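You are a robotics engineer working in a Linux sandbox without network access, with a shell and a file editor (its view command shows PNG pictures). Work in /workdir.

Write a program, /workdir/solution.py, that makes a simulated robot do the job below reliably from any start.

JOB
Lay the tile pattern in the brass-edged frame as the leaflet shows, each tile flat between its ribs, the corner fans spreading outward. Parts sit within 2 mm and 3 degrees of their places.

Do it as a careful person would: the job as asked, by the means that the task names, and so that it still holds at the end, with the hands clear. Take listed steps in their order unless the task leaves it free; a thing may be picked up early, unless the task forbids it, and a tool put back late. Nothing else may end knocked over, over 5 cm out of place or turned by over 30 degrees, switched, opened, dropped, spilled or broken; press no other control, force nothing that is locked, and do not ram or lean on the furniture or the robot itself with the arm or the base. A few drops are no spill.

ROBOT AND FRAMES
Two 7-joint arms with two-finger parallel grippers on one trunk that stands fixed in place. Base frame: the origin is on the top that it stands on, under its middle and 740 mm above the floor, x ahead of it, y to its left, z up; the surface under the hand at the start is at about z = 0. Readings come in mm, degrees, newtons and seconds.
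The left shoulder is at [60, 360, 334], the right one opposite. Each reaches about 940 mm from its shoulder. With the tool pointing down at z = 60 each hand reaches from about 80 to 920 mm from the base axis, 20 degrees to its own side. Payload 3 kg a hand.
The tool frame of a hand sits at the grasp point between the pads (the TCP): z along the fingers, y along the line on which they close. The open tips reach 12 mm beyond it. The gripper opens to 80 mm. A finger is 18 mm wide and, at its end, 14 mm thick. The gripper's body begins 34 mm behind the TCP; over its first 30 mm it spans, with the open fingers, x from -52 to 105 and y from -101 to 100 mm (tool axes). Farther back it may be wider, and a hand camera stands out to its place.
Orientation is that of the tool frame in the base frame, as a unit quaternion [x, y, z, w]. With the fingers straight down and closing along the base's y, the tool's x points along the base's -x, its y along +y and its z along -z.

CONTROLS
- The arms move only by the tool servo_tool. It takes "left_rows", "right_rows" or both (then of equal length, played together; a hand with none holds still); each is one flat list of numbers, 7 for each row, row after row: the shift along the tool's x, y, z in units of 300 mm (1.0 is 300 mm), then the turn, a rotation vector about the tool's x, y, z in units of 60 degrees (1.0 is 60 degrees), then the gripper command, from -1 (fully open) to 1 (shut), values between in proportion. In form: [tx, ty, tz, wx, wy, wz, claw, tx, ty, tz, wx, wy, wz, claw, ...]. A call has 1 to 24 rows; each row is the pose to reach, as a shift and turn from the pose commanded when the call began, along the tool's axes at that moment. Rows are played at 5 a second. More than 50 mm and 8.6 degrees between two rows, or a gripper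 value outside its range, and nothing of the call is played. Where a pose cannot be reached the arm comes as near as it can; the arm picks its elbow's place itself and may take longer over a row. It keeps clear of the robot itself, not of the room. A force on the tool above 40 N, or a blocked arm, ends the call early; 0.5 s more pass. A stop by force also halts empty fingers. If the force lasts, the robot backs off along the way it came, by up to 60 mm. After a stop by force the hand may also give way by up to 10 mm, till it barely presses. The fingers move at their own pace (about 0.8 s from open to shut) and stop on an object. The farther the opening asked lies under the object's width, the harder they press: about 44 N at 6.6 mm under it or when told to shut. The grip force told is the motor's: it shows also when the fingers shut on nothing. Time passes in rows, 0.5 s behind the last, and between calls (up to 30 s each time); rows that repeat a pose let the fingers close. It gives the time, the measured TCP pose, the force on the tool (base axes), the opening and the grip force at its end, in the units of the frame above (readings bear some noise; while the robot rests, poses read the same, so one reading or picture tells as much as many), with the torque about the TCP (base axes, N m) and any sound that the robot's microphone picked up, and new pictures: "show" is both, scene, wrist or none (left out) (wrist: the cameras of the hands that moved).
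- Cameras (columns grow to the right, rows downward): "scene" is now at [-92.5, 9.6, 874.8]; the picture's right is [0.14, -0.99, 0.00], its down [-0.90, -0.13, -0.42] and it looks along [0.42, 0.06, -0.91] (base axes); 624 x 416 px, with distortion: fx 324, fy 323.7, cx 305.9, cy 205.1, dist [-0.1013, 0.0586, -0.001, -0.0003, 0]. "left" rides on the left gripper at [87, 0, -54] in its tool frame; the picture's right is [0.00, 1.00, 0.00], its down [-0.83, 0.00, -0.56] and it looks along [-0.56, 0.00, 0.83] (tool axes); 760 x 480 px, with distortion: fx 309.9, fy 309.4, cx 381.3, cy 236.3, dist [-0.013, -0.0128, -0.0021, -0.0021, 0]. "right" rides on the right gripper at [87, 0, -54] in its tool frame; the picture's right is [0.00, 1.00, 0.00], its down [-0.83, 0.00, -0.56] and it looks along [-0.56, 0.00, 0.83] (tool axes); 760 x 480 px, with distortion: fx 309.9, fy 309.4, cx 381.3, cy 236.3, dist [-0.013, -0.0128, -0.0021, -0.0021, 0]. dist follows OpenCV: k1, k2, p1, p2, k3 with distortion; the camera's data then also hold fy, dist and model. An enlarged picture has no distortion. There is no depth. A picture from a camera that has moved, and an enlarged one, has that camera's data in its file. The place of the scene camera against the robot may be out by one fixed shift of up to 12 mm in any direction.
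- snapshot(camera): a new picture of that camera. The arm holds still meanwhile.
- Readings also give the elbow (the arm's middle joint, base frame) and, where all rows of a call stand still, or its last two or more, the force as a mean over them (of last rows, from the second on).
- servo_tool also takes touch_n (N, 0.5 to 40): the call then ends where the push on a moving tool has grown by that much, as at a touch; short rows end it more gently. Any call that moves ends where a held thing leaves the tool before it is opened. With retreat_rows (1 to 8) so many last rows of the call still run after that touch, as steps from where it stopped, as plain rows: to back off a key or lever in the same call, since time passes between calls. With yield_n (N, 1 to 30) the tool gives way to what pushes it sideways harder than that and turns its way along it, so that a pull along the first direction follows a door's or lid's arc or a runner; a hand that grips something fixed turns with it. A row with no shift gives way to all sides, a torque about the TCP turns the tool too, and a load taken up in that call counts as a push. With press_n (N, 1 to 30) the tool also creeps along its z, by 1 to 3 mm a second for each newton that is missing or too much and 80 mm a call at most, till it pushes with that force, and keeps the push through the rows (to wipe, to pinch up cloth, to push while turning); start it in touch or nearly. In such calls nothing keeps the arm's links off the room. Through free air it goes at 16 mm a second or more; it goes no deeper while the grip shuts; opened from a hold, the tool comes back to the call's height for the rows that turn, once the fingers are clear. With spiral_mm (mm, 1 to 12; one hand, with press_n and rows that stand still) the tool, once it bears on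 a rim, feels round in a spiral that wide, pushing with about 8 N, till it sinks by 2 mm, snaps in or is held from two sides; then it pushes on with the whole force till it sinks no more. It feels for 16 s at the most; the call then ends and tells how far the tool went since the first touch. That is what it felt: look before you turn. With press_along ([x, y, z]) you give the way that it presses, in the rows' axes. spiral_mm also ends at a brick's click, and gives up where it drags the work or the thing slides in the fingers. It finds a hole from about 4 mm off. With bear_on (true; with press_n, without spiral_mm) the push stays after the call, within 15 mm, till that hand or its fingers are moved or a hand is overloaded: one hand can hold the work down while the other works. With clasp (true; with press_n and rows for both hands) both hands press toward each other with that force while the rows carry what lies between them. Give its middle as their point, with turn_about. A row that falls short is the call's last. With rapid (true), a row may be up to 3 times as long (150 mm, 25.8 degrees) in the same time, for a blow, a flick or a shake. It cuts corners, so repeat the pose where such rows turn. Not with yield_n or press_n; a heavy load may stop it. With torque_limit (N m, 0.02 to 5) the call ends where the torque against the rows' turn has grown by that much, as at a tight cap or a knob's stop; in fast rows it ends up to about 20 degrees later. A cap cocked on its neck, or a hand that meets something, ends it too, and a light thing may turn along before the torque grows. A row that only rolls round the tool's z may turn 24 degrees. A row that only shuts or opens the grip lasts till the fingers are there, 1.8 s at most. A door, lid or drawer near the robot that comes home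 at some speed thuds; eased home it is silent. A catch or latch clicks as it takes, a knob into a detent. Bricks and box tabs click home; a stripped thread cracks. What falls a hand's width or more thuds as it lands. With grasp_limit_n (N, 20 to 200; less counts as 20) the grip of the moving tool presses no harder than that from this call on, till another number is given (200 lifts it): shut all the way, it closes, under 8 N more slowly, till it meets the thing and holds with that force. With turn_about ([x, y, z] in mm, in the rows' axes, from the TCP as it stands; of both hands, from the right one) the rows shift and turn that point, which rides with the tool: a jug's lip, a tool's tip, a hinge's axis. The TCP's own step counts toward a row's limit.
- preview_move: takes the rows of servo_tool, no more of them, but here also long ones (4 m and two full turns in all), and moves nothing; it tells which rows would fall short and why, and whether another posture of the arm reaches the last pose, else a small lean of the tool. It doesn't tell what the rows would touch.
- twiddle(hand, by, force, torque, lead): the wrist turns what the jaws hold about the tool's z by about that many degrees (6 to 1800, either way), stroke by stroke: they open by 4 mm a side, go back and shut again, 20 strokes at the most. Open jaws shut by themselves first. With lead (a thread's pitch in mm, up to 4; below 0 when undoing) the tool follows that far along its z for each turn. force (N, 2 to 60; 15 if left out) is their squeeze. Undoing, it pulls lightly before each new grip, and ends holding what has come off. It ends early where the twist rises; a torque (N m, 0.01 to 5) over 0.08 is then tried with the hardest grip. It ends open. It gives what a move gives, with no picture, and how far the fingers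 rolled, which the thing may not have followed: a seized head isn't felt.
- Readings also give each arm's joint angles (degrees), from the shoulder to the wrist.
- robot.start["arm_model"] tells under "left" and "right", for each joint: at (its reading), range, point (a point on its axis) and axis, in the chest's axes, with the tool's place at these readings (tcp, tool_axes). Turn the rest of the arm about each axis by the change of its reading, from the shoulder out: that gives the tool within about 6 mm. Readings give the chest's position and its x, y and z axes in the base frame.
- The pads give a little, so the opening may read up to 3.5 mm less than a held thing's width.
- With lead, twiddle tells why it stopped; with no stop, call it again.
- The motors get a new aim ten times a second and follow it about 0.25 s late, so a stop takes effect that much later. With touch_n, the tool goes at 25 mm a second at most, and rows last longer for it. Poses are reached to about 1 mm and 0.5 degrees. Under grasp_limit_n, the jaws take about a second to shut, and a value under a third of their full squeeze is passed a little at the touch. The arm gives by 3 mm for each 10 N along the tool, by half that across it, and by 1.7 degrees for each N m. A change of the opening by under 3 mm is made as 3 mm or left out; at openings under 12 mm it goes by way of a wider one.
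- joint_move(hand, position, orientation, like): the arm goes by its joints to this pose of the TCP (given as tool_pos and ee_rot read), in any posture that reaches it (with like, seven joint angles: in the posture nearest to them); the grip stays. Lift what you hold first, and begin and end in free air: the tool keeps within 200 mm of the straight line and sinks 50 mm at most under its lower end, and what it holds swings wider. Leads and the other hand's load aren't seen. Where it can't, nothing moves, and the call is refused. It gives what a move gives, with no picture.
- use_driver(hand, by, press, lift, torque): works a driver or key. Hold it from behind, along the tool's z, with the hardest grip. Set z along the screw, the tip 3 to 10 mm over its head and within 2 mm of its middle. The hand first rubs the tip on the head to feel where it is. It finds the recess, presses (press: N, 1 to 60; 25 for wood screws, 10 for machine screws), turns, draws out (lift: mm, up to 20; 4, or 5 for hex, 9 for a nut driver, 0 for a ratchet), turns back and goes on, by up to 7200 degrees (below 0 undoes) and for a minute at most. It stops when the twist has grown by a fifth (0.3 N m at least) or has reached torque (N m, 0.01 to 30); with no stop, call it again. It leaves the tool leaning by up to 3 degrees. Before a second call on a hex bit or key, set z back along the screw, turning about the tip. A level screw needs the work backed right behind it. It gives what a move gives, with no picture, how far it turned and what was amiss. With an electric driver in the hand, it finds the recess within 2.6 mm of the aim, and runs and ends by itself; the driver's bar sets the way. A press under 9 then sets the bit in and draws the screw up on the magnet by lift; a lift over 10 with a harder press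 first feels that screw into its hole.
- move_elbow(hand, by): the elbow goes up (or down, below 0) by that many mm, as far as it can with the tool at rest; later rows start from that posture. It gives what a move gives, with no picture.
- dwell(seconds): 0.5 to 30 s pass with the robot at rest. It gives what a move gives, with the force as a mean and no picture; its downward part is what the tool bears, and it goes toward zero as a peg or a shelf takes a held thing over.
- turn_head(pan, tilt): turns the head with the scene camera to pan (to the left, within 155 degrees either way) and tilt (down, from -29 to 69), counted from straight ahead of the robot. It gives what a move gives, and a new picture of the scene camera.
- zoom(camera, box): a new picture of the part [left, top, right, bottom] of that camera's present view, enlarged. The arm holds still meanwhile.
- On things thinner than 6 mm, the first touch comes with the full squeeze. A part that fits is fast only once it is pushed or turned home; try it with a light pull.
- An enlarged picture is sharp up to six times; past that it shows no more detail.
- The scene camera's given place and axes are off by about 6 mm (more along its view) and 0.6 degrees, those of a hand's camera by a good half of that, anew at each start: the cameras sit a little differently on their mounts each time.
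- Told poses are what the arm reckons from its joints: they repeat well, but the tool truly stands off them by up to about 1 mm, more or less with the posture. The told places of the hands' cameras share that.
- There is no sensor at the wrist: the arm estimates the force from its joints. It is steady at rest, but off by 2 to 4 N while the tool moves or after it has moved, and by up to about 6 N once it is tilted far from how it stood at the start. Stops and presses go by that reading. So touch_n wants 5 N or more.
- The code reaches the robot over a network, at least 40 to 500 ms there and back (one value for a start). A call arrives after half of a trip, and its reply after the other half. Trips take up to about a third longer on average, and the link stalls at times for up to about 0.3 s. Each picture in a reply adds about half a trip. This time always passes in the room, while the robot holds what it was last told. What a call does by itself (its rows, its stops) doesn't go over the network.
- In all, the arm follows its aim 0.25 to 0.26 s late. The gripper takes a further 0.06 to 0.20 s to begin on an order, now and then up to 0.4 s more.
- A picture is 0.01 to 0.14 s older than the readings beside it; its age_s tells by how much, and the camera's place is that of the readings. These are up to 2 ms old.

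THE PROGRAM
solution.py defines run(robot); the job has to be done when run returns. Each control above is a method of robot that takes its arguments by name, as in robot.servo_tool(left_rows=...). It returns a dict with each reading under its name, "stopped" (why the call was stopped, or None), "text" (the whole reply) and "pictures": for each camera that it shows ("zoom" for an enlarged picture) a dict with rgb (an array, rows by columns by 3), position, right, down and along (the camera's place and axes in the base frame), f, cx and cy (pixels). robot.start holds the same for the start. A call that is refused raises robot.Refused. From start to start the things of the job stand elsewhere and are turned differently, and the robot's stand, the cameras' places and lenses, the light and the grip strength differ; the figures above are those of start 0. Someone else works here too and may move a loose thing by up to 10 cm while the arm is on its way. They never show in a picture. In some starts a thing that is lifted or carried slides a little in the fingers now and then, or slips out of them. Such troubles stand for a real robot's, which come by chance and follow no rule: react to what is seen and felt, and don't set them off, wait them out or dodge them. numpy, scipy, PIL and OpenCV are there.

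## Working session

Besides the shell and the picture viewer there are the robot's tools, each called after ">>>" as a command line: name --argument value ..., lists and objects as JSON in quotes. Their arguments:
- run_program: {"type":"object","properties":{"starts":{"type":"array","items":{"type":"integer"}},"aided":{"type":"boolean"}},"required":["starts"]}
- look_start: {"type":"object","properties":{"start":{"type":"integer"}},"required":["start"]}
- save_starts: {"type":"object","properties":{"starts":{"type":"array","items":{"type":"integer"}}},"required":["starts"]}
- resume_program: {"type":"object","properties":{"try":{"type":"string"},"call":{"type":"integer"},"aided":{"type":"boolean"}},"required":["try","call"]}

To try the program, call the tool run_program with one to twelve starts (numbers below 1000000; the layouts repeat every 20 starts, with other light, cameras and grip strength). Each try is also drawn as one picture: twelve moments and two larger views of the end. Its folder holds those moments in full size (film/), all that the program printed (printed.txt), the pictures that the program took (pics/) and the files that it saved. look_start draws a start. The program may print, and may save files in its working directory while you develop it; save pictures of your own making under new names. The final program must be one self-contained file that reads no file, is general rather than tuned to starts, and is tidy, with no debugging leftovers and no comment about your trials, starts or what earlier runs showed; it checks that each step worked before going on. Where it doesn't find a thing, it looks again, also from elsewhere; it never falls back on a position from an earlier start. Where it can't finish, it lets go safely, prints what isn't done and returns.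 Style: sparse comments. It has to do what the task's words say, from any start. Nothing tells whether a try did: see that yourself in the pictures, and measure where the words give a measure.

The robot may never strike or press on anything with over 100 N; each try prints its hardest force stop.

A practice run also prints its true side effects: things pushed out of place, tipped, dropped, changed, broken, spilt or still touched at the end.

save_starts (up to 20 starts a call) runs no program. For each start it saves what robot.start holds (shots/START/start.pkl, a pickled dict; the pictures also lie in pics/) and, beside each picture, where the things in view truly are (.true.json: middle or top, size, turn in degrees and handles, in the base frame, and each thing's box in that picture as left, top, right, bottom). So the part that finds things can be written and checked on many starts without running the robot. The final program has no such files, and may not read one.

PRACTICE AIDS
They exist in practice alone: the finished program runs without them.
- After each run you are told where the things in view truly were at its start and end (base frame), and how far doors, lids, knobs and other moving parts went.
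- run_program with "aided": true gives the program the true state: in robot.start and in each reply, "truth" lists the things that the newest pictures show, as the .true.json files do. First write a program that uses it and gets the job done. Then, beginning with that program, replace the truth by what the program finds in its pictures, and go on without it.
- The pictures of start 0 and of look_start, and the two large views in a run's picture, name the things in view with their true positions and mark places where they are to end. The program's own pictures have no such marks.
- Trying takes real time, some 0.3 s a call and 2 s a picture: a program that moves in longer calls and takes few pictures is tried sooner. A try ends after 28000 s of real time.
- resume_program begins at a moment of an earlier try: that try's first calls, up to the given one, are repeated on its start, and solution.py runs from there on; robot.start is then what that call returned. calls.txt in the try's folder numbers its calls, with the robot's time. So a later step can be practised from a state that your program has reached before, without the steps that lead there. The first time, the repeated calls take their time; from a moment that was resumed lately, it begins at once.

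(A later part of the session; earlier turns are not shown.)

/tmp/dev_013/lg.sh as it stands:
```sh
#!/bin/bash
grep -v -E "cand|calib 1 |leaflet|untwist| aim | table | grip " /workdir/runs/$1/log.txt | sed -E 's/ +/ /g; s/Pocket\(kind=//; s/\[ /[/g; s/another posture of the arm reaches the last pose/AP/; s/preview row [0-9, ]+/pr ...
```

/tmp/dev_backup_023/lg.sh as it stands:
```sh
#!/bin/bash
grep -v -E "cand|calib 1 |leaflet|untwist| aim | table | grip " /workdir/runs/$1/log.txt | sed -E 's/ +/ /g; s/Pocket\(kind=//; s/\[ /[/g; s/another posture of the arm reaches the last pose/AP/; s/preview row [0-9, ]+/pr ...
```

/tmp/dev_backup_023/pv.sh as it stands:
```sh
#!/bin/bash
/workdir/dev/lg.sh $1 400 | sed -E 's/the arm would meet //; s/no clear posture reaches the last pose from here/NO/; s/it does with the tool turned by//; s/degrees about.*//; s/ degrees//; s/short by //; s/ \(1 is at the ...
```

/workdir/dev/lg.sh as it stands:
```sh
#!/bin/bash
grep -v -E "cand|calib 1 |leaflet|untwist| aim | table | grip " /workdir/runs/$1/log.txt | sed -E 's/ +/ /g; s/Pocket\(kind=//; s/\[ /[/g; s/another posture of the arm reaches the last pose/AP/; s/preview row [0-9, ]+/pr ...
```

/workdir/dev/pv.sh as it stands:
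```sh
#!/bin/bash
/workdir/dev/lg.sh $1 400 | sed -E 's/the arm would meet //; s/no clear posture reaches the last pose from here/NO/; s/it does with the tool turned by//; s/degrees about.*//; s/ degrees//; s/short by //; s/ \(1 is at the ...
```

```bash
cd /workdir; sed -n 1,330p dev/p4_job.py
```

```text
# The job

class Job:
    def __init__(self, robot):
        self.robot = robot
        self.arms = [Arm(robot, 'left'), Arm(robot, 'right')]
        self.head, self.head_mount = None, six()
        self.frame, self.leaflet = None, None
        self.loose, self.laid, self.doubted = [], [], []
        self.lost_at, self.stuck_in = None, None
        self.failed, self.phantoms = [], []

    # Getting about

    def room(self):
        """The leaflet, its foot and the counter behind it."""
        return [Box(self.leaflet @ at(pitch=CARD_LEAN) @ at(2, 0, CARD_LENGTH / 2),
                    (2, CARD_WIDTH / 2, CARD_LENGTH / 2)),
                Box(self.leaflet @ at(CARD_FOOT / 2, 0, 3), (CARD_FOOT / 2, CARD_WIDTH / 2, 3)),
                Box(matrix(self.frame) @ at(555, 0, 290), (200, 1500, 30))]

    def own_body(self):
        bases = [Box(at(arm.shoulder[0] - 20, arm.shoulder[1], 200), (95, 100, 200)) for arm in self.arms]
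        return bases + [Box(at(z=450), (45, 45, 450))]

    def seated(self, pocket, frame):
        return Tile(pocket.kind, matrix(frame) @ at(pocket.x, pocket.y, BED, pocket.yaw))

    def known_tiles(self):
        return self.loose + [self.seated(pocket, self.frame) for pocket in self.laid]

    def on_table(self, without=None, frame_top=BRASS):
        boxes = [tile_box(tile) for tile in self.known_tiles() if tile is not without]
        return boxes + [Box(matrix(self.frame), (FRAME_HALF, FRAME_HALF, 10)),
                        Box(matrix(self.frame), (101, 101, frame_top))]

    def routes(self, arm, start, goal):
        """Ever longer lists of stops from start to goal, within reach and clear of the room."""
        hulls, boxes = arm.hulls(), self.room() + self.own_body()
        ends = clearance(matrix([start, goal]), hulls, boxes)
        least_slack = min(8, arm.slack([start, goal])) - 1
        options = [[start, goal]]
        for count in (1, 2) * 250:
            shares = np.sort(RANDOM.uniform(-0.3, 1.3, (count, 3)).clip(0, 1), 0)
            vias = start + shares[:, [0, 0, 1, 2, 2, 2]] * (goal - start)
            vias[:, :2] += RANDOM.normal(0, RANDOM.uniform(20, 170), (count, 2))
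            options.append([start, *vias, goal])
        lengths = [norm(np.diff(stops, axis=0) * (1, 1, 1, 3, 3, 3), axis=1).sum() for stops in options]
        shortest = 0
        for k in np.argsort(lengths):
            path = between(options[k], 15, 8)
            if lengths[k] < shortest or arm.slack(path) < least_slack:
                continue
            wanted = np.min([ends[0] + 0.1 * norm(path - start, axis=1),
                             ends[1] + 0.1 * norm(path - goal, axis=1)], 0).clip(None, 20) - 1
            if all((clearance(matrix(path[n::4]), hulls, boxes) > wanted[n::4]).all()
                   for n in range(min(4, len(path)))):
                shortest = lengths[k] + 90
                yield options[k][1:]

    def way(self, arm, start, goal, before=(), after=()):
        """A route that the robot confirms along with the moves before and after it, or None."""
        return next((stops for stops in islice(self.routes(arm, start, goal), 3)
                     if arm.reaches([*before, *stops, *after])), None)

    def unwind(self, arm):
        """Bring the arm by its joints back to its parked posture, keeping clear of the room."""
        boxes = self.room() + self.own_body() + [Box(at(), (2000, 2000, BED + THICK))]
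        low, high = (arm.model['range'] + (3, -3)).T
        for scatter in np.linspace(0, 50, 600):
            if abs(arm.joints - arm.parked_joints).max() < 12:
                return
            via = arm.joints + RANDOM.uniform(0.1, 0.6) * (arm.parked_joints - arm.joints)
            via = np.clip(via + RANDOM.normal(0, scatter, 7), low, high)
            postures = between([arm.joints, via, arm.parked_joints], 3, 6)
            poses = arm.hand_poses(postures)
            free = clearance(poses, arm.hulls(), boxes)
            now = clearance(arm.hand_poses(arm.joints[None]), arm.hulls(), boxes)
            if (free > np.minimum(now + np.arange(len(free)), 40)).all() and abs(poses[:, :2, 3]).max() < 760:
                note('unwind', arm.name, scatter, len(postures))
                arm.take_postures(postures[::-6][::-1])
        raise Retry(f'the {arm.name} arm cannot get back to its parked posture')

    def travel(self, arm, goal):
        stops = self.way(arm, arm.aim, goal)
        if stops is None:
            self.unwind(arm)
            stops = self.way(arm, arm.aim, goal)
        if stops is None:
            raise Retry(f'no free way for the {arm.name} arm')
        arm.go(*stops)

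    def park(self, *arms):
        for arm in arms:
            if abs(arm.pose - arm.parking).max() > 25:
                self.travel(arm, arm.parking)
            self.unwind(arm)

    def make_way_for(self, arm):
        self.park(*[other for other in self.arms if other is not arm])

    def look_from(self, arm, q):
        """A view with shut fingers from this pose, or None if the hand cannot go there."""
        if arm.slack(q) < 0 or clearance(matrix(q), HAND_HULLS + finger_hulls(0), self.room())[0] < 15:
            return None
        self.make_way_for(arm)
        stops = self.way(arm, arm.aim, q)
        if stops is None:
            return None
        arm.opening = 0
        arm.go(*stops)
        return arm.look()

    # Finding things

    def scene(self, points):
        self.head.pose = self.head.told @ matrix(self.head_mount)
        picture = self.robot.zoom(camera='scene', box=zoom_box(self.head, points))['pictures']['zoom']
        return View(picture, matrix(self.head_mount))

    def frame_view(self, half):
        return self.scene(placed(matrix(self.frame), block((-half, half), (-half, half), (0, BED + THICK))))

    def locate(self):
        """Take the arms out of the head's sight, and find the frame and the leaflet."""
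        for arm in self.arms:
            arm.opening = 0
            drawn_back = six(400, arm.pose[1], max(arm.pose[2], 320))
            arm.go(drawn_back, six(380, 480 * arm.side, 300, 30 * arm.side), arm.parking)
            arm.parked_joints = arm.joints
        for pan, tilt in ((0, 65), (0, 55), (25, 62), (-25, 62)):
            self.head = View(self.robot.turn_head(pan=pan, tilt=tilt)['pictures']['scene'], np.eye(4))
            self.frame = find_frame([self.head])
            self.leaflet = None if self.frame is None else find_leaflet(self.head, self.frame)
            if self.leaflet is not None:
                return
        raise Stuck('the frame and its leaflet were not found')

    def calibrate_cameras(self):
        self.park(*self.arms)
        close_up = self.frame_view(200)
        rough = calibrate([close_up], six(), self.frame, six(), six(10, 10, 0, 3), (6, 5, 3, 2))[1]
        self.frame = rough
        for arm in self.arms:
            if not (self.calibrate_arm(arm, 0) or self.calibrate_arm(arm, 25)):
                raise Stuck(f'the {arm.name} camera does not make out the brass edge')
            self.frame = np.mean([a.frame for a in self.arms if a.frame is not None], 0)
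            shift = six(*(self.frame - rough)[:3] @ close_up.told[:3, :3])
            self.head_mount = calibrate([close_up], shift, self.frame, six(9, 9, 9, 0.6, 0.6, 0.6),
                                        six(), (6, 4, 3, 2))[0]
            self.head.pose = self.head.told @ matrix(self.head_mount)
            self.update_leaflet(self.head)

    def update_leaflet(self, view):
        leaflet = find_leaflet(view, self.frame)
        if leaflet is not None:
            self.leaflet = leaflet

    def calibrate_arm(self, arm, higher):
        """Learn the camera's mount and the frame's pose and height as this arm reckons them."""
        side = arm.side
        spots = [(0, 0, 160, 0, 25), (-20, 0, 65, 0), (50, -70, 80, 0), (50, 70, 80, 0),
                 (30, 50 * side, 80, -90 * side), (-60, 50 * side, 80, -90 * side),
                 (0, -30 * side, 65, -90 * side), (-60, -70, 80, -180 * side),
                 (-60, 70, 80, -180 * side), (-10, 0, 65, -180 * side)]
        origin = self.frame + six(z=higher)
        views = [view for spot in spots if (view := self.look_from(arm, origin + six(*spot)))]
        frame = find_frame(views) if len(views) > 3 else None
        if frame is None:
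            return False
        spreads = six(5, 5, 8, 0.5, 0.5, 0.5), six(10, 10, 0, 3)
        mount, frame, good = calibrate(views, six(), np.r_[frame[:3], self.frame[3:]], *spreads, (8, 6, 4, 3))
        if good:
            above = frame + six(z=55, yaw=-90 * side)
            self.travel(arm, above)
            touch = arm.feel(above - six(z=37), BED + TIP)
            note('bed', arm.name, touch)
            if touch is not None and abs(touch - BED - TIP) < 3:
                frame[2] = touch - BED - TIP
            arm.go(above)
            arm.mount, arm.frame, _ = calibrate(views, mount, frame, *spreads, (2.5, 1.5))
        return good

    def free_pockets(self, kind):
        return [pocket for pocket in POCKETS if pocket.kind == kind and pocket not in self.laid]

    def missing(self):
        """Kinds of which fewer loose tiles are known than the pattern still needs."""
        return [kind for kind in SIZE
                if sum(tile.kind == kind for tile in self.loose) < len(self.free_pockets(kind))]

    def forget(self, tile):
        self.loose = [other for other in self.loose if other is not tile]
        self.lost_at = tile.pose[:3, 3]

    def scan(self, view, xs, ys):
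        points = ground(np.arange(*xs, 2.0), np.arange(*ys, 2.0), 7)
        hidden = behind_leaflet(self.leaflet, view.pose[:3, 3], points)
        hidden |= abs(placed(inv(matrix(self.frame)), points)[..., :2]).max(-1) < 104
        for _, tile in sorted(find_tiles(view, points, hidden, self.missing()), key=lambda f: -f[0]):
            if any(norm(tile.pose[:3, 3] - place) < 15 for place in self.phantoms):
                continue
            rivals = [other for other in self.loose
                      if clearance(np.eye(4), [tile_points(tile)], [tile_box(flattened(other))])[0] < -4]
            # Glare can make a green tile pass for cream, never the other way round.
            if tile.kind == 'green' and [other.kind for other in rivals] == ['cream']:
                self.forget(rivals.pop())
            if not rivals:
                self.loose.append(tile)

    def survey(self):
        """Find the tiles that lie on the table: by the head's camera, then by the hands'."""
        self.park(*self.arms)
        self.loose = [tile for tile in self.loose if not is_flat(tile)]
        x, y = self.frame[:2]
        self.update_leaflet(self.scene(block((x - 130, x + 350), (y - 300, y + 300), (0,))))
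        for ys in ((y - 260, y + 260), (y + 110, y + 660), (y - 660, y - 110)):
            self.scan(self.scene(block((70, x + 350), ys, (0,))), (40, x + 355), (ys[0] - 60, ys[1] + 60))
        for spot, arm in product(range(5), self.arms):
            s = arm.side
            q = [six(380, 300 * s, 190, 0, 30), six(x + 180, y + 400 * s, 190, 0, 20),
                 six(380, 530 * s, 190, 20 * s, 30), six(300, 90 * s, 190, -30 * s, 30),
                 six(x - 10, y, 190, 0, 25)][spot]
            if self.missing() and (view := self.look_from(arm, q)):
                self.scan(view, (max(40, q[0] - 320), min(x + 355, q[0] + 260)), (q[1] - 340, q[1] + 340))
        self.lost_at = None

    def look_around(self, kind, near):
        """Look for one tile from several sides; it may lie tilted on other things."""
        views = []
        for arm, height in product(sorted(self.arms, key=lambda a: norm(a.pose[:2] - near[:2])), (120, 190)):
            for turn in (0, -60, -120, -180):
                yaw = arm.bearing(near) + (turn + 50) * arm.side
                if len(views) < 4 and (view := self.look_from(arm, six(*near[:2], height, yaw))):
                    views.append(view)
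        boxes = self.on_table(None, BED)
        tile = find_fallen(views, kind, near, boxes) if len(views) > 1 else None
        if tile is not None:
            unsupported = tile.pose[2, 3] < 3 and clearance(np.eye(4), [tile_points(tile)], boxes)[0] > 3
            self.loose.append(flattened(tile) if unsupported or is_flat(tile) else tile)

    def search(self, kind):
        """Look for a tile where it was lost, then all over the table, then on the frame."""
        near, self.lost_at = self.lost_at, None
        if near is not None:
            self.look_around(kind, near)
        if kind in self.missing():
            self.survey()
        for x, y in ((0, 0), (0, 130), (0, -130)):
            if kind in self.missing():
                self.look_around(kind, placed(matrix(self.frame), (x, y, 0)))

    # Planning

    def effort(self, arm, line, hulls):
        """A cost for a short move of the hand, or None if it is out of reach or not clear."""
        slack = arm.slack(line)
        if slack < 0 or any(other is arm and norm(line[0] - q) < 6 for other, q in self.failed):
            return None
        free = clearance(matrix(line), hulls, self.room()).min()
        if free < 5 or placed(matrix(line[0]), np.vstack(HAND_HULLS))[:, 2].min() < 6:
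            return None
        cramped = max(0, 40 - clearance(matrix(line), hulls, self.own_body()).min())
        if cramped > 75:
            return None
        return (150 / free + 60 / (slack + 3) + 0.6 * cramped + norm(line[0, :2] - arm.shoulder[:2]) / 70
                + 2 * (abs(arm.pose[1]) > 650))

    def grasps(self, tile, around, pitches):
        """The ways to pinch a loose tile that keep the hand clear, with a cost for each."""
        length, width = SIZE[tile.kind]
        yaw = values(tile.pose)[3]
        shifts = (0, -2, 2) if length == width else np.array([0, -1, 1, -2, 2]) * length / 12
        fits = list(product((BITE,) if is_flat(tile) else (BITE, 7, 5, 3.5), (10, 6)))
        for turn, pitch, shift in product(range(-360, 361, 90 if length == width else 180), pitches, shifts):
            for bite, play in fits:
                q = values(tile.pose @ at(yaw=turn) @ at(shift, 0, THICK - bite + tip_depth(pitch), 0, pitch),
                           yaw + turn)
                line = np.array([backed_off(q, d) for d in (0, 20, 40, HOVER)])
                hulls = HAND_HULLS + finger_hulls(width + play)
                snug = clearance(matrix(line[:2]), hulls, around).min()
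                if snug > (2 if play > 6 else 0.6) and placed(matrix(q), np.vstack(hulls))[:, 2].min() > 0.5:
                    risk = 8 / snug + 10 - play + 3 * (BITE - bite) + 40 * abs(shift) / length
                    for arm in self.arms:
                        if (effort := self.effort(arm, line, hulls)) is not None:
                            yield Grasp(effort + risk + 0.3 * abs(pitch), arm, tile, q, width + play)
                    break

    def placings(self, grasp, pocket):
        """Costs, tile poses and hand poses with which a grasped tile goes into the pocket."""
        arm, tile = grasp.arm, grasp.tile
        for turn in range(0, 360, SYMMETRY[tile.kind]):
            target = self.seated(pocket, arm.frame).pose @ at(yaw=turn)
            easy_yaw = arm.bearing(target[:3, 3]) - 45 * arm.side
            q = values(target @ inv(tile.pose) @ matrix(grasp.pose), easy_yaw)
            q[2] = BED + THICK + TIP
            slack = arm.slack([q, six(*target[:2, 3], q[2] + 35, q[3])])
            free = clearance(matrix(q), HAND_HULLS, self.room())[0]
            if slack > 0 and free > -2:
                yield 40 / (free + 4) + 60 / (slack + 3) + abs(q[3] - grasp.pose[3]) / 60, target, q

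    def direct_plans(self, tiles, pockets):
        return sorted(((grasp.cost + cost, grasp, pocket, target, q)
                       for tile in tiles for grasp in self.grasps(tile, self.on_table(tile), (0,))
                       for pocket in pockets
                       for cost, target, q in self.placings(grasp, pocket)), key=lambda plan: plan[0])

    def approach(self, arm, q, goal):
        """Stops to a hover over q, if the arm can also go down to q and on to the goal."""
        if any(other is arm and norm(q - pose) < 6 for other, pose in self.failed):
            return None
        self.make_way_for(arm)
        hover = backed_off(q, HOVER)
        there = self.way(arm, arm.aim, hover, after=[backed_off(q, -12)])
        if there is None:
            self.failed.append((arm, q))
        elif self.way(arm, hover, backed_off(goal, 30), there, [backed_off(goal, -5)]) is not None:
            return there
        return None

    def difficulty(self, tile, spot, pitches):
        """The cost of the best pinch if the tile lay on this spot."""
        grasps = self.grasps(Tile(tile.kind, matrix(spot)), self.on_table(tile), pitches)
        return min((grasp.cost for grasp in grasps), default=np.inf)

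    def spare_spots(self, tile):
        """Free places on the table, nearest first, from which this tile could be laid."""
        x, y = self.frame[:2]
        now = values(tile.pose)
```

```bash
cd /workdir; sed -n 330,650p dev/p4_job.py
```

```text
        now = values(tile.pose)
        grid = product(np.arange(190, x + 200, 25), y + np.arange(-500, 501, 25), (0, -45, 45, -90, 90))
        spots = np.array([six(sx, sy, 0, now[3] + turn) for sx, sy, turn in grid])
        shape = [tile_points(Tile(tile.kind, np.eye(4)))]
        free = clearance(matrix(spots), shape, self.on_table(tile) + self.room() + self.own_body())
        spots = spots[(free > 26) & (norm((spots - now)[:, :2], axis=1) > 25)]
        for spot in sorted(spots, key=lambda s: norm((s - now)[:4]) + norm(s[:2] - (x, y))):
            if self.difficulty(tile, spot, (0,)) < 20:
                yield spot

    def resting_place(self, arm, tile, q, spots):
        """The first hand pose that puts a tile held at q on one of the spots, or None."""
        yaw, around = values(tile.pose)[3], self.on_table(tile)
        for spot in spots:
            goal = values(matrix(spot) @ inv(tile.pose) @ matrix(q), q[3] + spot[3] - yaw)
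            if (arm.slack([goal, backed_off(goal, HOVER)]) > 10
                    and clearance(matrix(goal), HAND_HULLS, self.room() + self.own_body())[0] > 20
                    and clearance(matrix(goal), HAND_HULLS + finger_hulls(52), around)[0] > 5):
                return goal
        return None

    # Handling

    def recognise(self, arm, tile):
        """The tile as the hovering hand's camera sees it."""
        half = SIZE[tile.kind][0] / 2 + 25
        views = [arm.look(placed(tile.pose, block((-half, half), (-45, 45), (0, THICK))))]
        seen = fit_tile(views, tile, six(4, 4, 0, 3))[0] if is_flat(tile) else tile
        seen, quality = fit_tile(views, seen, six(1.5, 1.5, 0.3, 1.5))
        note('hover', tile.kind, values(inv(tile.pose) @ seen.pose), quality)
        if quality < (0.33 if is_flat(tile) else 0.2) or (
                tile.kind == 'corner' and norm(onto_fan(views[0], seen)[0].pose - seen.pose) > 0.1):
            self.phantoms.append(tile.pose[:3, 3])
            raise Retry(f'the {tile.kind} tile is not where it was')
        return seen

    def pick(self, grasp, stops):
        """Take a tile by its sides and measure how it sits in the hand."""
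        arm, tile = grasp.arm, grasp.tile
        arm.opening = grasp.opening
        arm.go(*stops)
        self.forget(tile)
        self.failed.append((arm, grasp.pose))
        seen = self.recognise(arm, tile)
        q = values(seen.pose @ inv(tile.pose) @ matrix(grasp.pose), grasp.pose[3])
        arm.settle(backed_off(q, 20), six(1, 1, 3, 1, 1.5, 1.5))
        if is_flat(tile):
            table = q[2] - THICK + BITE
            touch = arm.feel(backed_off(q, -9), table)
            note('table', touch and touch - table)
            if touch is None or abs(touch - table) > 2.5:
                raise Retry('something is in the way of the fingers')
            seen = Tile(tile.kind, at(z=touch - table) @ seen.pose)
            arm.settle(q + six(z=touch - table), six(1.5, 0.8, 0.8, 1, 1, 1))
        elif (touch := arm.feel(q, q[2] + 5)) is not None and touch > q[2] + 3:
            raise Retry('something is in the way of the fingers')
        arm.grip(0)
        if abs(arm.gap - SIZE[tile.kind][1]) > 4:
            arm.grip(grasp.opening)
            raise Retry(f'the fingers missed the {tile.kind} tile')
        self.failed.pop()
        arm.held = centred(Tile(tile.kind, inv(matrix(arm.pose)) @ seen.pose))
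        note('grip', arm.gap, values(arm.held.pose))
        if is_flat(tile):
            self.measure(arm, six(0.8, 0.4, 0.2, 0.3))
        arm.go(backed_off(arm.aim, 38))
        if not is_flat(tile):
            self.measure(arm, six(1, 0.3, 1, 0.3, 2))

    def measure(self, arm, spread):
        """Update the held tile's pose from a picture; the spread is in the hand's axes."""
        if abs(arm.gap - SIZE[arm.held.kind][1]) > 4:
            raise Retry(f'the {arm.held.kind} tile slipped out')
        hand = matrix(arm.pose)
        tile = Tile(arm.held.kind, hand @ arm.held.pose)
        points = tile_points(tile)
        views = [arm.look(points + 9 * np.sign(points - points.mean(0)))]
        if abs(arm.held.pose[0, 1]) > 0.5:
            spread = spread[[1, 0, 2, 3, 5, 4]]
        tile = fit_tile(views, tile, spread)[0]
        tile, quality = fit_tile(views, tile, spread / 3)
        note('held', values(inv(hand) @ tile.pose), quality)
        if quality > 0.3:
            arm.held = centred(Tile(tile.kind, inv(hand) @ tile.pose))
        return quality > 0.3

    def set_down(self, arm, q):
        self.travel(arm, backed_off(q, 38))
        arm.feel(backed_off(q, -6), q[2] + 4)
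        tile = flattened(Tile(arm.held.kind, matrix(arm.pose) @ arm.held.pose))
        arm.held = None
        self.loose.append(tile)
        arm.grip(SIZE[tile.kind][1] + 12)
        arm.rise(HOVER)

    def lay(self, arm, pocket, target, yaw):
        """Lower the held tile over its pocket till the fingers or the tile touch, and let go."""
        def hand_for(height):
            return values(target @ at(z=height) @ inv(arm.held.pose), yaw)

        self.travel(arm, hand_for(26))
        if not (self.measure(arm, six(0.1, 0.3, 2, 0.3, 2)) or self.measure(arm, six(4, 0.3, 4, 0.3, 8))):
            raise Retry(f'the {pocket.kind} tile has shifted in the fingers')
        lowest = max(arm.frame[2] + BED + THICK + TIP, hand_for(0)[2])
        ready = hand_for(max(8, lowest + 3 - hand_for(0)[2]))
        arm.settle(ready, six(0.35, 0.35, 1, 14 / SIZE[pocket.kind][0] + 0.1, 0.7, 0.7))
        note('aim', ready - arm.pose)
        arm.feel(arm.aim - six(z=14), lowest)
        note('down', arm.pose[2] - lowest)
        arm.held, self.lost_at = None, target[:3, 3]
        arm.grip(SIZE[pocket.kind][1] + 8)
        arm.go(arm.aim + six(z=10))
        self.press_home(arm, pocket, six(*target[:2, 3], 0, yaw))

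    def press_home(self, arm, pocket, q):
        """Press on a tile, and rub it about if it stands proud, till it is level with the rest."""
        level = arm.frame[2] + BED + THICK + TIP
        over = six(*q[:2], level + 10, q[3])
        arm.go(over)
        arm.grip(0)
        for reach in (2, 4, None):
            touch = arm.feel(over - six(z=14), level + (reach != 2) * 3, 8)
            note('press', touch and touch - level)
            if touch is None or touch < level + 0.75 or reach is None:
                break
            arm.rub([arm.aim + reach * six(*xy) for xy in RUBBING], 7)
            arm.go(over)
        if touch is None or abs(touch - level) > 1:
            self.stuck_in = pocket
            raise Retry(f'the {pocket.kind} tile does not lie flat')
        self.laid.append(pocket)
        self.lost_at, self.failed, self.phantoms = None, [], []
        arm.rise(level + 35)

    def touches(self, points, shift, pitches):
        """Arms, poses and approaches with which shut fingers press on a point and move by a shift."""
        options, around = [], self.on_table()
        for point, arm, yaw, pitch in product(points, self.arms, range(-240, 241, 30), pitches):
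            q = six(*point, yaw, pitch) + six(z=tip_depth(pitch))
            line = np.array([q, q + shift / 2, q + shift, backed_off(q, HOVER)])
            effort = self.effort(arm, line, HAND_HULLS + finger_hulls(0))
            if effort is not None and clearance(matrix(line), HAND_HULLS, around).min() > 0:
                options.append((effort + 0.2 * pitch + norm(point - points[0]) / 8, arm, q))
        for _, arm, q in sorted(options, key=lambda option: option[0])[:15]:
            if (stops := self.approach(arm, q, q + shift)) is not None:
                yield arm, q, stops

    def drag(self, tile, goal):
        """Slide a tile that cannot be pinched under the fingertips; says if that was possible."""
        shift = six(*goal[:2] - tile.pose[:2, 3])
        end, side = np.array(SIZE[tile.kind]) / 2 - 7
        points = placed(tile.pose, [(0, 0, THICK), *block((-end, end), (0, -side, side), (THICK,))])
        for arm, q, stops in self.touches(points, shift, (0, 20, 40, 48, 55)):
            note('DRAG', tile.kind, arm.name, q, shift)
            arm.opening = 0
            arm.go(*stops)
            self.forget(tile)
            arm.go(backed_off(q, 14))
            if arm.feel(backed_off(q, -6), q[2] + 3) is not None:
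                arm.rub([arm.aim + shift], 7)
                self.lost_at, self.stuck_in = arm.pose[:3], None
            arm.rise(q[2] + 50)
            return True
        return False

    # The steps

    def misfit(self, tile, pocket):
        """How far a tile's corners are from their places in a pocket, seen from above."""
        place = self.seated(pocket, self.frame).pose
        return min(norm((tile_points(Tile(tile.kind, place @ at(yaw=turn))) - tile_points(tile))[::2, :2],
                        axis=1).max() for turn in range(0, 360, SYMMETRY[tile.kind]))

    def finish_in_place(self, tiles, pockets):
        for tile, pocket in product(tiles, pockets):
            if pocket is not self.stuck_in and self.misfit(tile, pocket) < 4:
                top = placed(self.seated(pocket, self.frame).pose, (0, 0, THICK))
                for arm, q, stops in self.touches([top], six(), (0,)):
                    note('INPLACE', pocket, arm.name, q)
                    arm.go(*stops)
                    self.forget(tile)
                    self.press_home(arm, pocket, q)
                    return True
        return False

    def carry_straight(self, tiles, pockets):
        for _, grasp, pocket, target, q in self.direct_plans(tiles, pockets)[:60]:
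            if (stops := self.approach(grasp.arm, grasp.pose, q)) is not None:
                note('PLAN', pocket, grasp.arm.name, grasp.pose, q[3], _)
                self.pick(grasp, stops)
                self.lay(grasp.arm, pocket, target, q[3])
                return True
        return False

    def carry_aside(self, tiles, pockets):
        """Move a tile that only a leaning hand can take to a better place."""
        for tile in tiles:
            spots = list(islice(self.spare_spots(tile), 40))
            grasps = self.grasps(tile, self.on_table(tile), (0, 10, -10, 20, -20, 30, 40))
            for grasp in sorted(grasps, key=lambda g: g.cost)[:25]:
                goal = self.resting_place(grasp.arm, tile, grasp.pose, spots)
                if goal is not None and (stops := self.approach(grasp.arm, grasp.pose, goal)) is not None:
                    note('RELAY', tile.kind, grasp.arm.name, grasp.pose, goal, grasp.cost)
                    self.pick(grasp, stops)
                    self.set_down(grasp.arm, goal)
                    return True
        return False

    def slide_goals(self, tile, pockets):
        """Where to slide a tile: into the open, into a near pocket, or off what it leans on."""
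        now, shape = values(tile.pose), [tile_points(Tile(tile.kind, np.eye(4)))]
        if is_flat(tile):
            boxes = self.on_table(tile) + self.room()
            least = min(2, clearance(tile.pose, shape, boxes)[0])
            ring = [now + far * six(np.cos(a), np.sin(a))
                    for far in (35, 60, 90) for a in np.arange(16) * np.pi / 8]
            ring = [spot for spot in ring
                    if clearance(matrix(between([now, spot], 8, 8)), shape, boxes).min() >= least]
            return sorted(ring, key=lambda spot: self.difficulty(tile, spot, (0, 20, -20, 40)))[:3]
        pocket = min(pockets, key=lambda p: self.misfit(tile, p))
        if self.misfit(tile, pocket) < 16:
            return [values(self.seated(pocket, self.frame).pose)]
        downhill = six(*unit(tile.pose[:2, 2] + RANDOM.normal(0, 0.04, 2)))
        return [now + downhill * (35 if tile_points(tile)[:, 2].min() < 4 else -20)]

    def slide_aside(self, tiles, pockets):
        return any(self.drag(tile, goal) for tile in tiles for goal in self.slide_goals(tile, pockets))

    def advance(self):
        """Do the next thing for the first pocket that is still free."""
        kind = next(pocket.kind for pocket in POCKETS if pocket not in self.laid)
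        if kind in self.missing():
            self.search(kind)
        for _ in range(2):
            if all(tile.kind != kind for tile in self.loose):
                self.phantoms = []
                self.search(kind)
        tiles = [tile for tile in self.loose if tile.kind == kind]
        if not tiles:
            raise Stuck(f'no {kind} tile is in sight with its glazed face up')
        tiles = [tile for tile in tiles if not is_flat(tile)] or tiles
        for means in (self.finish_in_place, self.carry_straight, self.carry_aside, self.slide_aside):
            if means(tiles, self.free_pockets(kind)):
                return
        self.failed = []
        self.forget(tiles[0])
        raise Retry(f'no way to take a {kind} tile')

    def empty_hands(self):
        """After a mishap: get clear, and put down or write off what was held."""
        for arm in self.arms:
            arm.rise(HOVER)
            if arm.held is None:
                continue
            arm.grip(0)
            tile = Tile(arm.held.kind, matrix(arm.pose) @ arm.held.pose)
            if abs(arm.gap - SIZE[tile.kind][1]) < 4:
                goal = self.resting_place(arm, tile, arm.pose, self.spare_spots(tile))
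                self.set_down(arm, six(*arm.pose[:2], TIP, arm.pose[3]) if goal is None else goal)
                tile = self.loose[-1]
            arm.held = None
            self.forget(tile)

    def inspect(self):
        """Compare the frame with the pattern; a pocket in doubt is taken up again, once."""
        self.park(*self.arms)
        view = self.frame_view(170)
        reference = shades(view.rgb)['reference']
        for pocket in POCKETS:
            tile = self.seated(pocket, self.frame)
            note('inspect', pocket, likeness(view, tile, reference))
            if pocket not in self.doubted and likeness(view, tile, reference) < 0.45:
                self.doubted.append(pocket)
                self.laid.remove(pocket)
                self.lost_at = tile.pose[:3, 3]
        return len(self.laid) == len(POCKETS)

    def work(self):
        idle = 0
        while idle < PATIENCE:
            done = len(self.laid)
            try:
                self.empty_hands()
                if self.leaflet is None:
                    self.locate()
                elif any(arm.frame is None for arm in self.arms):
                    self.calibrate_cameras()
                elif done < len(POCKETS):
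                    self.advance()
                elif self.inspect():
                    return
            except (Retry, self.robot.Refused) as trouble:
                note('RETRY', trouble)
                print('Trying again:', trouble)
            idle = 0 if len(self.laid) > done else idle + 1
        raise Stuck('the work makes no headway')

    def give_up(self, reason):
        left = [pocket.kind for pocket in POCKETS if pocket not in self.laid]
        print(f'Not finished, since {reason}. Still to lay: {", ".join(left) or "nothing"}.')
        try:
            if self.leaflet is not None:
                self.empty_hands()
                self.park(*self.arms)
        except (Retry, self.robot.Refused) as trouble:
            print('The hands are not parked:', trouble)


def run(robot):
    job = Job(robot)
    try:
        job.work()
    except Exception as reason:
        job.give_up(reason)
```

```bash
cd /workdir; dev/pv.sh 024_start17 130 | grep -v -E "posture|inspect" | head -230
```

```text
34 calib 10 [0.1 -3.09 -1.99 0.09 -0.08 0.18] [304.76 0.41 0. -0.12 0. 0. ] 163.1 0.56
37 bed left 24.2
38 calib 10 [0.06 -3.24 -1.76 0.05 -0.07 0.16] [304.51 0.39 -0.1 -0.07 0. 0. ] 171.1 0.48
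41 unwind left 0.0 8
46 RETRY injected calibration stop
79 calib 10 [0.01 -3.04 -1.88 0.09 -0.07 0.2 ] [304.58 0.37 0. -0.06 0. 0. ] 186.7 0.54
82 bed left 24.2
83 calib 10 [-0.06 -3.03 -1.66 0.07 -0.06 0.24] [304.35 0.32 -0.1 -0.02 0. 0. ] 194.3 0.38
116 calib 10 [-1.86 0.03 -6.37 0.02 0.04 -0.41] [304.9 0.38 0. 0.05 0. 0. ] 169.4 0.55
119 bed right 24.5
120 calib 10 [-1.94 0. -6.39 -0.01 0.05 -0.43] [304.82 0.33 0.2 0.04 0. 0. ] 177.9 0.42
124 unwind right 0.0 16
136 PLAN 'flower', x=0, y=0, yaw=0) left [379.09 222.1 15.3 -1.67 0. 0. ] -0.02 12.78
138 hover flower [3.19 -0.01 0.02 4.44 0. 0. ] 0.04
138 RETRY the flower tile is not where it was
150 fallen flower [398.03 237.78 -1.51 -0.71 1.8 -0.2 ] 1.19 0.52 1
152 PLAN 'flower', x=0, y=0, yaw=0) left [398.03 237.78 15.3 -0.71 0. 0. ] -0.02 15.56
155 hover flower [-0.18 0.04 -0.78 0.03 0. 0. ] 0.55
160 held [0.09 0.03 -15.32 0.28 -0.12 -0. ] 0.62
161 INJECT misplace 1.8 -2.0
164 held [0.11 0.53 -15.47 0.08 -0.02 0. ] 0.61
170 down -4.0
176 press 4.2
179 press 3.9
180 STOP stopped in row 16 (left hand): the force on the tool passed its limit at 40 N (the readings are from after the stop); the
183 press 4.1
183 RETRY the flower tile does not lie flat
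196 fallen flower [304.34 -8.94 13.95 -0.86 2.04 -9.07] 1.11 0.55 1
198 PLAN 'flower', x=0, y=0, yaw=0) left [305.12 -5.67 34.48 -90.54 -9.06 -2.07] -90.02 36.22
200 hover flower [-0.11 -0.18 0.35 -0.14 0. 0. ] 0.55
205 held [-0.18 -0.3 -20.52 88.56 0. 0.35] 0.56
208 held [-0.14 -0.2 -20.35 88.86 0.01 0.19] 0.55
214 down -3.1
219 press -0.2
220 INJECT slide
222 DRAG green left [129.3 170.47 26.92 -30. 48. 0. ] [-0. -60. 0. 0. 0. 0.]
232 unwind left 0.0 9
247 fallen green [127.43 161.62 -0.8 -85.46 0.49 0.4 ] 1.33 0.51 1.0
249 PLAN 'green', x=-44, y=22, yaw=90) right [127.99 154.65 15.3 94.54 0. 0. ] 90.04 14.21
251 hover green [0.14 -0.26 -0.11 -0.1 0. 0. ] 0.58
256 held [6.93 0.81 -15.11 179.91 -0.08 0. ] 0.6
259 STOP stopped in row 8 (right hand): the held thing left the tool; the commanded pose is now the measured one
259 RETRY the right arm stopped: stopped in row 8 (right hand): the held thing left the tool; the commanded pose is now the measur
273 fallen green [221.96 61.4 17.87 90.18 0.63 -0.56] 1.18 0.52 1.0
275 PLAN 'green', x=-44, y=22, yaw=90) right [221.81 61.56 33.17 90.18 0.63 -0.56] 90.04 11.67
277 hover green [-0.18 -0.06 0.4 -0.22 0. 0. ] 0.62
282 held [0.34 0.47 -16.14 -0.01 -0.92 -0. ] 0.7
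285 held [0.27 0.44 -16.19 0.28 -0.93 -0. ] 0.67
291 down -0.3
296 press -0.2
302 PLAN 'green', x=44, y=-22, yaw=90) left [229.16 -221.01 15.3 -55.89 0. 0. ] -90.02 40.18
305 hover green [-1.72 -3.87 -0.25 -0.39 0. 0. ] 0.05
305 RETRY the green tile is not where it was
317 fallen green [246.08 -212.02 -1.02 -56.65 -0.1 -0.13] 1.37 0.49 1.0
319 PLAN 'green', x=44, y=-22, yaw=90) left [246.08 -212.02 15.3 -56.65 0. 0. ] -90.02 27.05
322 hover green [-0.15 -0.12 -0.35 -0.12 0. 0. ] 0.52
327 held [0.29 0.13 -15.9 0.03 -0.11 -0. ] 0.59
328 INJECT misplace -3.11 -1.19
331 held [0.32 0.21 -16.03 0.11 -0.3 -0. ] 0.66
335 down 0.0
341 press 4.1
344 press 0.0
348 unwind left 0.0 9
352 PLAN 'cream', x=-22, y=-44, yaw=0) right [225.14 186.89 15.3 270.79 0. 0. ] 180.04 23.4
356 hover cream [13.66 2.89 0.1 -0.45 0. 0. ] 0.05
356 RETRY the cream tile is not where it was
369 fallen cream [241.42 200.72 -0.59 90.96 -0.23 -1.28] 1.46 0.61 1.0
371 PLAN 'cream', x=-22, y=-44, yaw=0) right [241.42 200.72 15.3 90.96 0. 0. ] 180.04 15.36
373 hover cream [0.11 0.53 0. 0.08 0. 0. ] 0.59
379 held [-0.39 0.24 -15.3 -0.1 -0.16 0. ] 0.55
383 held [-0.4 0.22 -15.57 0.14 -0.25 -0. ] 0.59
385 down -0.1
390 press -0.2
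397 PLAN 'cream', x=22, y=44, yaw=0) left [103.55 -164.19 15.3 -120.61 0. 0. ] -180.02 34.47
400 hover cream [5. -8.21 -0.23 0.35 0. 0. ] 0.02
400 RETRY the cream tile is not where it was
412 fallen cream [118.68 -153.64 -0.83 59.55 -0.32 -0.01] 1.38 0.61 0.96
414 PLAN 'cream', x=22, y=44, yaw=0) left [122.23 -147.61 15.3 -120.45 0. 0. ] -180.02 24.48
416 hover cream [0.62 -0.42 -0.21 0.1 0. 0. ] 0.59
421 held [6.98 -0.32 -15.39 -179.96 -0.26 -0. ] 0.54
424 INJECT drop cream [231.63 -41.56 53.26 -153.39 -0.14 0. ]
425 RETRY injected drop
439 fallen cream [223.86 -44.99 20.23 25.62 -7.63 -3.89] 1.23 0.61 0.99
441 PLAN 'cream', x=22, y=44, yaw=0) left [215.33 -47.93 34.43 -154.38 7.63 3.89] -180.02 17.5
443 hover cream [-0.11 -0.13 0.02 0.04 0. -0. ] 0.64
448 held [-7.21 -0.07 -14.5 -179.93 -0.63 0. ] 0.56
451 held [-7.08 0.16 -13.58 -179.88 -0.66 -0. ] 0.54
457 down 0.1
462 press 0.1
466 unwind left 0.0 23
472 PLAN 'border', x=0, y=-82, yaw=0) right [379.06 -412.47 15.3 -10.61 0. 0. ] 0.04 12.12
474 hover border [3.52 -10.77 -0.05 0.96 0. 0. ] 0.1
474 RETRY the border tile is not where it was
486 fallen border [400.65 -405.46 -0.3 -9.74 0.2 -2.49] 1.4 0.57 1.0
488 PLAN 'border', x=0, y=-82, yaw=0) right [400.65 -405.46 15.3 -9.74 0. 0. ] 0.04 9.63
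490 hover border [-0.32 0.45 -0.01 -0.05 0. 0. ] 0.58
496 held [0.13 0.46 -15.85 0.11 0.01 0. ] 0.64
497 STOP stopped in row 3 (right hand): the held thing left the tool; the commanded pose is now the measured one
497 RETRY the right arm stopped: stopped in row 3 (right hand): the held thing left the tool; the commanded pose is now the measur
511 fallen border [401. -404.01 -0.43 -9.74 0.27 -0.87] 1.39 0.56 1.0
513 PLAN 'border', x=0, y=-82, yaw=0) right [401. -404.01 15.3 -9.74 0. 0. ] 0.04 9.65
515 hover border [-0.47 0.17 -0.07 -0.04 0. 0. ] 0.59
520 held [0.23 0.51 -15.62 0.48 0.01 0. ] 0.66
524 held [0.26 0.17 -15.92 -0.04 -0.03 0. ] 0.63
527 down -0.2
532 press 0.0
535 unwind right 0.0 26
542 PLAN 'border', x=0, y=82, yaw=0) left [247.01 -319.86 15.3 -177.72 0. 0. ] -180.02 19.93
545 hover border [-0.03 6.98 -0.21 0.37 0. 0. ] 0.09
545 RETRY the border tile is not where it was
546 preview(row 3: the robot's body; 3.0 mm and 10.0; NO;  [-14.0, 6.0, 0.0] 
547 preview(row 8: the other arm; 32.0 mm and 0.0; NO;  [-14.0, 6.0, 0.0] 
548 preview(row 9: the other arm; 9.0 mm and 0.0; NO;  [-14.0, 6.0, 0.0] 
549 preview(row 2: the other arm; 13.0 mm and 19.0; NO;  [-11.0, 10.0, 0.0] 
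550 preview(row 4: the other arm; 21.0 mm and 19.0; NO;  [-11.0, 10.0, 0.0] 
551 preview(row 6: the other arm; 10.0 mm and 0.0; NO;  [-11.0, 10.0, 0.0] 
552 preview(row 2: the other arm; 18.0 mm and 13.0; NO;  [-15.0, 3.0, 0.0] 
553 preview(row 4: the other arm; 10.0 mm and 1.0; NO;  [-15.0, 3.0, 0.0] 
554 preview(row 4: the other arm; 9.0 mm and 1.0; NO;  [-15.0, 3.0, 0.0] 
555 preview(row 1: the other arm; 22.0 mm and 14.0; NO;  [-14.0, -5.0, 0.0] 
556 preview(row 3: the other arm; 21.0 mm and 2.0; NO;  [-14.0, -5.0, 0.0] 
557 preview(row 1: the other arm; 19.0 mm and 0.0; NO;  [-14.0, -5.0, 0.0] 
558 preview(row 2: the other arm; 6.0 mm and 8.0; NO;  [-14.0, 6.0, 0.0] 
559 preview(row 5: the other arm; 3.0 mm and 20.0; NO;  [-14.0, 6.0, 0.0] 
560 preview(row 8: the other arm; 8.0 mm and 2.0; NO;  [-14.0, 6.0, 0.0] 
561 preview(row 3: the other arm; 11.0 mm and 9.0; NO;  [-2.0, 30.0, 0.0] 
562 preview(row 6: the other arm; 21.0 mm and 0.0; NO;  [-2.0, 30.0, 0.0] 
563 preview(row 7: the other arm; 21.0 mm and 0.0; NO;  [-2.0, 30.0, 0.0] 
564 preview(row 1: the other arm; 28.0 mm and 8.0; NO;  [-15.0, 3.0, 0.0] 
565 preview(row 3: the other arm; 34.0 mm and 4.0; NO;  [-15.0, 3.0, 0.0] 
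566 preview(row 5: the other arm; 9.0 mm and 0.0; NO;  [-15.0, 3.0, 0.0] 
567 preview(row 1: the other arm; 27.0 mm and 7.0; NO;  [-14.0, -5.0, 0.0] 
568 preview(row 4: the other arm; 10.0 mm and 2.0; NO;  [-14.0, -5.0, 0.0] 
569 preview(row 1: the other arm; 34.0 mm and 3.0; NO;  [-14.0, -5.0, 0.0] 
573 unwind left 8.1 80
599 INJECT slide
601 DRAG border right [233.89 299.17 24.3 180. 0. 0. ] [-0. -90. 0. 0. 0. 0.]
621 fallen border [249.38 226.34 -0.47 -9.49 0.06 1.49] 1.23 0.51 1.0
623 PLAN 'border', x=0, y=82, yaw=0) right [249.38 226.34 15.3 170.51 0. 0. ] 180.04 13.14
625 hover border [0.26 -0.59 0.04 -0.12 0. 0. ] 0.57
630 held [0.3 -0.02 -15. -179.95 0.02 0. ] 0.54
634 held [0.26 -0.03 -15.65 -179.86 -0.53 -0. ] 0.67
636 down -0.2
641 press -0.1
645 unwind right 0.0 25
652 PLAN 'border', x=-82, y=0, yaw=90) left [255.59 -312.67 15.3 -177.19 0. 0. ] -90.02 17.44
655 hover border [-0.61 0.24 -0.27 -0.07 0. 0. ] 0.52
660 held [-0.01 -0.54 -15.34 179.56 0.34 -0. ] 0.61
664 held [0. 0.21 -16.33 179.97 0.12 -0. ] 0.66
670 down -0.1
675 press 0.0
678 RELAY border left [246.87 403.42 18.21 26.18 40. 0. ] [265. 275.32 18.21 26.18 40. -0. ] 16.68
680 hover border [0.1 0.05 -0.08 0.06 0. 0. ] 0.54
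685 held [12.39 0.2 -13.68 0.26 -39.74 -0.17] 0.58
697 RELAY border right [264.99 275.6 15.3 206.08 0. 0. ] [265. 250.32 15.3 206.08 0. 0. ] 14.0
700 hover border [0.07 0.1 0.16 -0.25 0. 0. ] 0.52
706 held [0.12 -0.1 -15.13 179.9 0.31 -0. ] 0.58
714 RELAY border right [265.28 250.84 15.3 205.88 0. 0. ] [265. 225.32 15.3 205.88 0. 0. ] 11.97
716 hover border [-0.21 0.13 -0.04 0.01 0. 0. ] 0.54
721 held [0.35 -0.44 -15.25 179.85 -0.03 0. ] 0.61
731 RELAY border right [264.5 225.02 15.3 26.02 0. 0. ] [240. 200.32 15.3 26.02 0. 0. ] 11.66
734 hover border [-0.05 0.51 -0.08 0.13 0. 0. ] 0.59
739 held [0.36 0.55 -15.44 0.07 0.06 0. ] 0.62
748 RELAY border right [240.47 200.11 15.3 26.01 0. 0. ] [240. 225.32 15.3 26.01 0. 0. ] 11.12
750 hover border [-0.56 0.65 -0.07 0.12 0. 0. ] 0.6
755 held [0.28 0.9 -16.01 0.07 0. 0. ] 0.61
765 RELAY border right [239.96 225.39 15.3 26.13 0. 0. ] [240. 200.32 15.3 26.13 0. 0. ] 11.83
767 hover border [0.04 0.45 -0. -0.13 0. 0. ] 0.59
773 held [0.59 0.74 -15.61 0.22 0.22 0. ] 0.6
782 RELAY border right [240.59 200.68 15.3 26.13 0. 0. ] [265. 225.32 15.3 26.13 0. 0. ] 11.15
784 hover border [-0.16 0.61 -0.15 0.2 0. 0. ] 0.59
789 held [-0.07 0.46 -15.55 -0. -0.06 0. ] 0.62
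798 RELAY border right [265.39 225.52 15.3 26.49 0. 0. ] [240. 200.32 15.3 26.49 0. 0. ] 11.71
800 hover border [-0.18 0.29 -0.02 -0.14 0. 0. ] 0.58
805 held [0.45 0.4 -15.75 0.2 -0.11 -0. ] 0.62
814 RELAY border right [240.11 200.37 15.3 26.35 0. 0. ] [265. 225.32 15.3 26.35 0. 0. ] 11.62
816 hover border [0.03 0.45 -0.01 0.39 0. 0. ] 0.58
821 held [-0.03 0.37 -15.74 -0.34 -0.03 0. ] 0.61
830 RELAY border right [264.37 224.99 15.3 26.49 0. 0. ] [240. 200.32 15.3 26.49 0. 0. ] 11.66
832 hover border [0.21 0.22 -0.01 -0.07 0. 0. ] 0.59
837 held [0.03 0.56 -15.58 -0.1 -0.03 0. ] 0.63
847 RELAY border right [240.33 199.68 15.3 26.49 0. 0. ] [240. 225.32 15.3 26.49 0. 0. ] 11.59
849 hover border [0.1 0.37 -0.03 -0.07 0. 0. ] 0.58
854 held [-0. 0.56 -15.65 0.19 -0.03 -0. ] 0.6
863 RELAY border right [240.01 225.57 15.3 26.49 0. 0. ] [240. 200.32 15.3 26.49 0. 0. ] 12.1
865 hover border [0.06 0.26 -0.01 0.04 0. 0. ] 0.58
870 held [0.18 0.53 -16.1 0.37 -0.03 -0. ] 0.6
879 RELAY border right [240.01 200.23 15.3 26.49 0. 0. ] [240. 225.32 15.3 26.49 0. 0. ] 11.79
881 hover border [0.01 0.3 -0.01 0.22 0. 0. ] 0.59
887 held [-0.4 0.28 -15.68 -0.32 0.23 -0. ] 0.6
896 RELAY border right [239.82 225.47 15.3 26.93 0. 0. ] [240. 200.32 15.3 26.93 0. 0. ] 12.58
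898 hover border [0.27 0.58 -0. -0.15 0. 0. ] 0.58
903 held [0.46 0.63 -15.72 0.07 0.33 0. ] 0.61
913 RELAY border right [240.81 200.43 15.3 26.93 0. 0. ] [265. 225.32 15.3 26.93 0. 0. ] 11.7
915 hover border [-0.08 0.58 -0.06 -0.07 0. 0. ] 0.57
920 held [-0.07 0.48 -16.3 -0.22 -0.3 0. ] 0.61
928 RELAY border right [264.69 224.79 15.3 26.82 0. 0. ] [240. 200.32 15.3 26.82 0. 0. ] 11.68
930 hover border [0.17 0.38 -0. 0.03 0. 0. ] 0.59
935 held [-0.25 0.63 -15.52 0.09 0.08 0. ] 0.63
936 STOP stopped in row 3 (right hand): the held thing left the tool; the commanded pose is now the measured one
936 RETRY the right arm stopped: stopped in row 3 (right hand): the held thing left the tool; the commanded pose is now the measur
941 unwind right 0.0 14
944 END cpu 169.62
```

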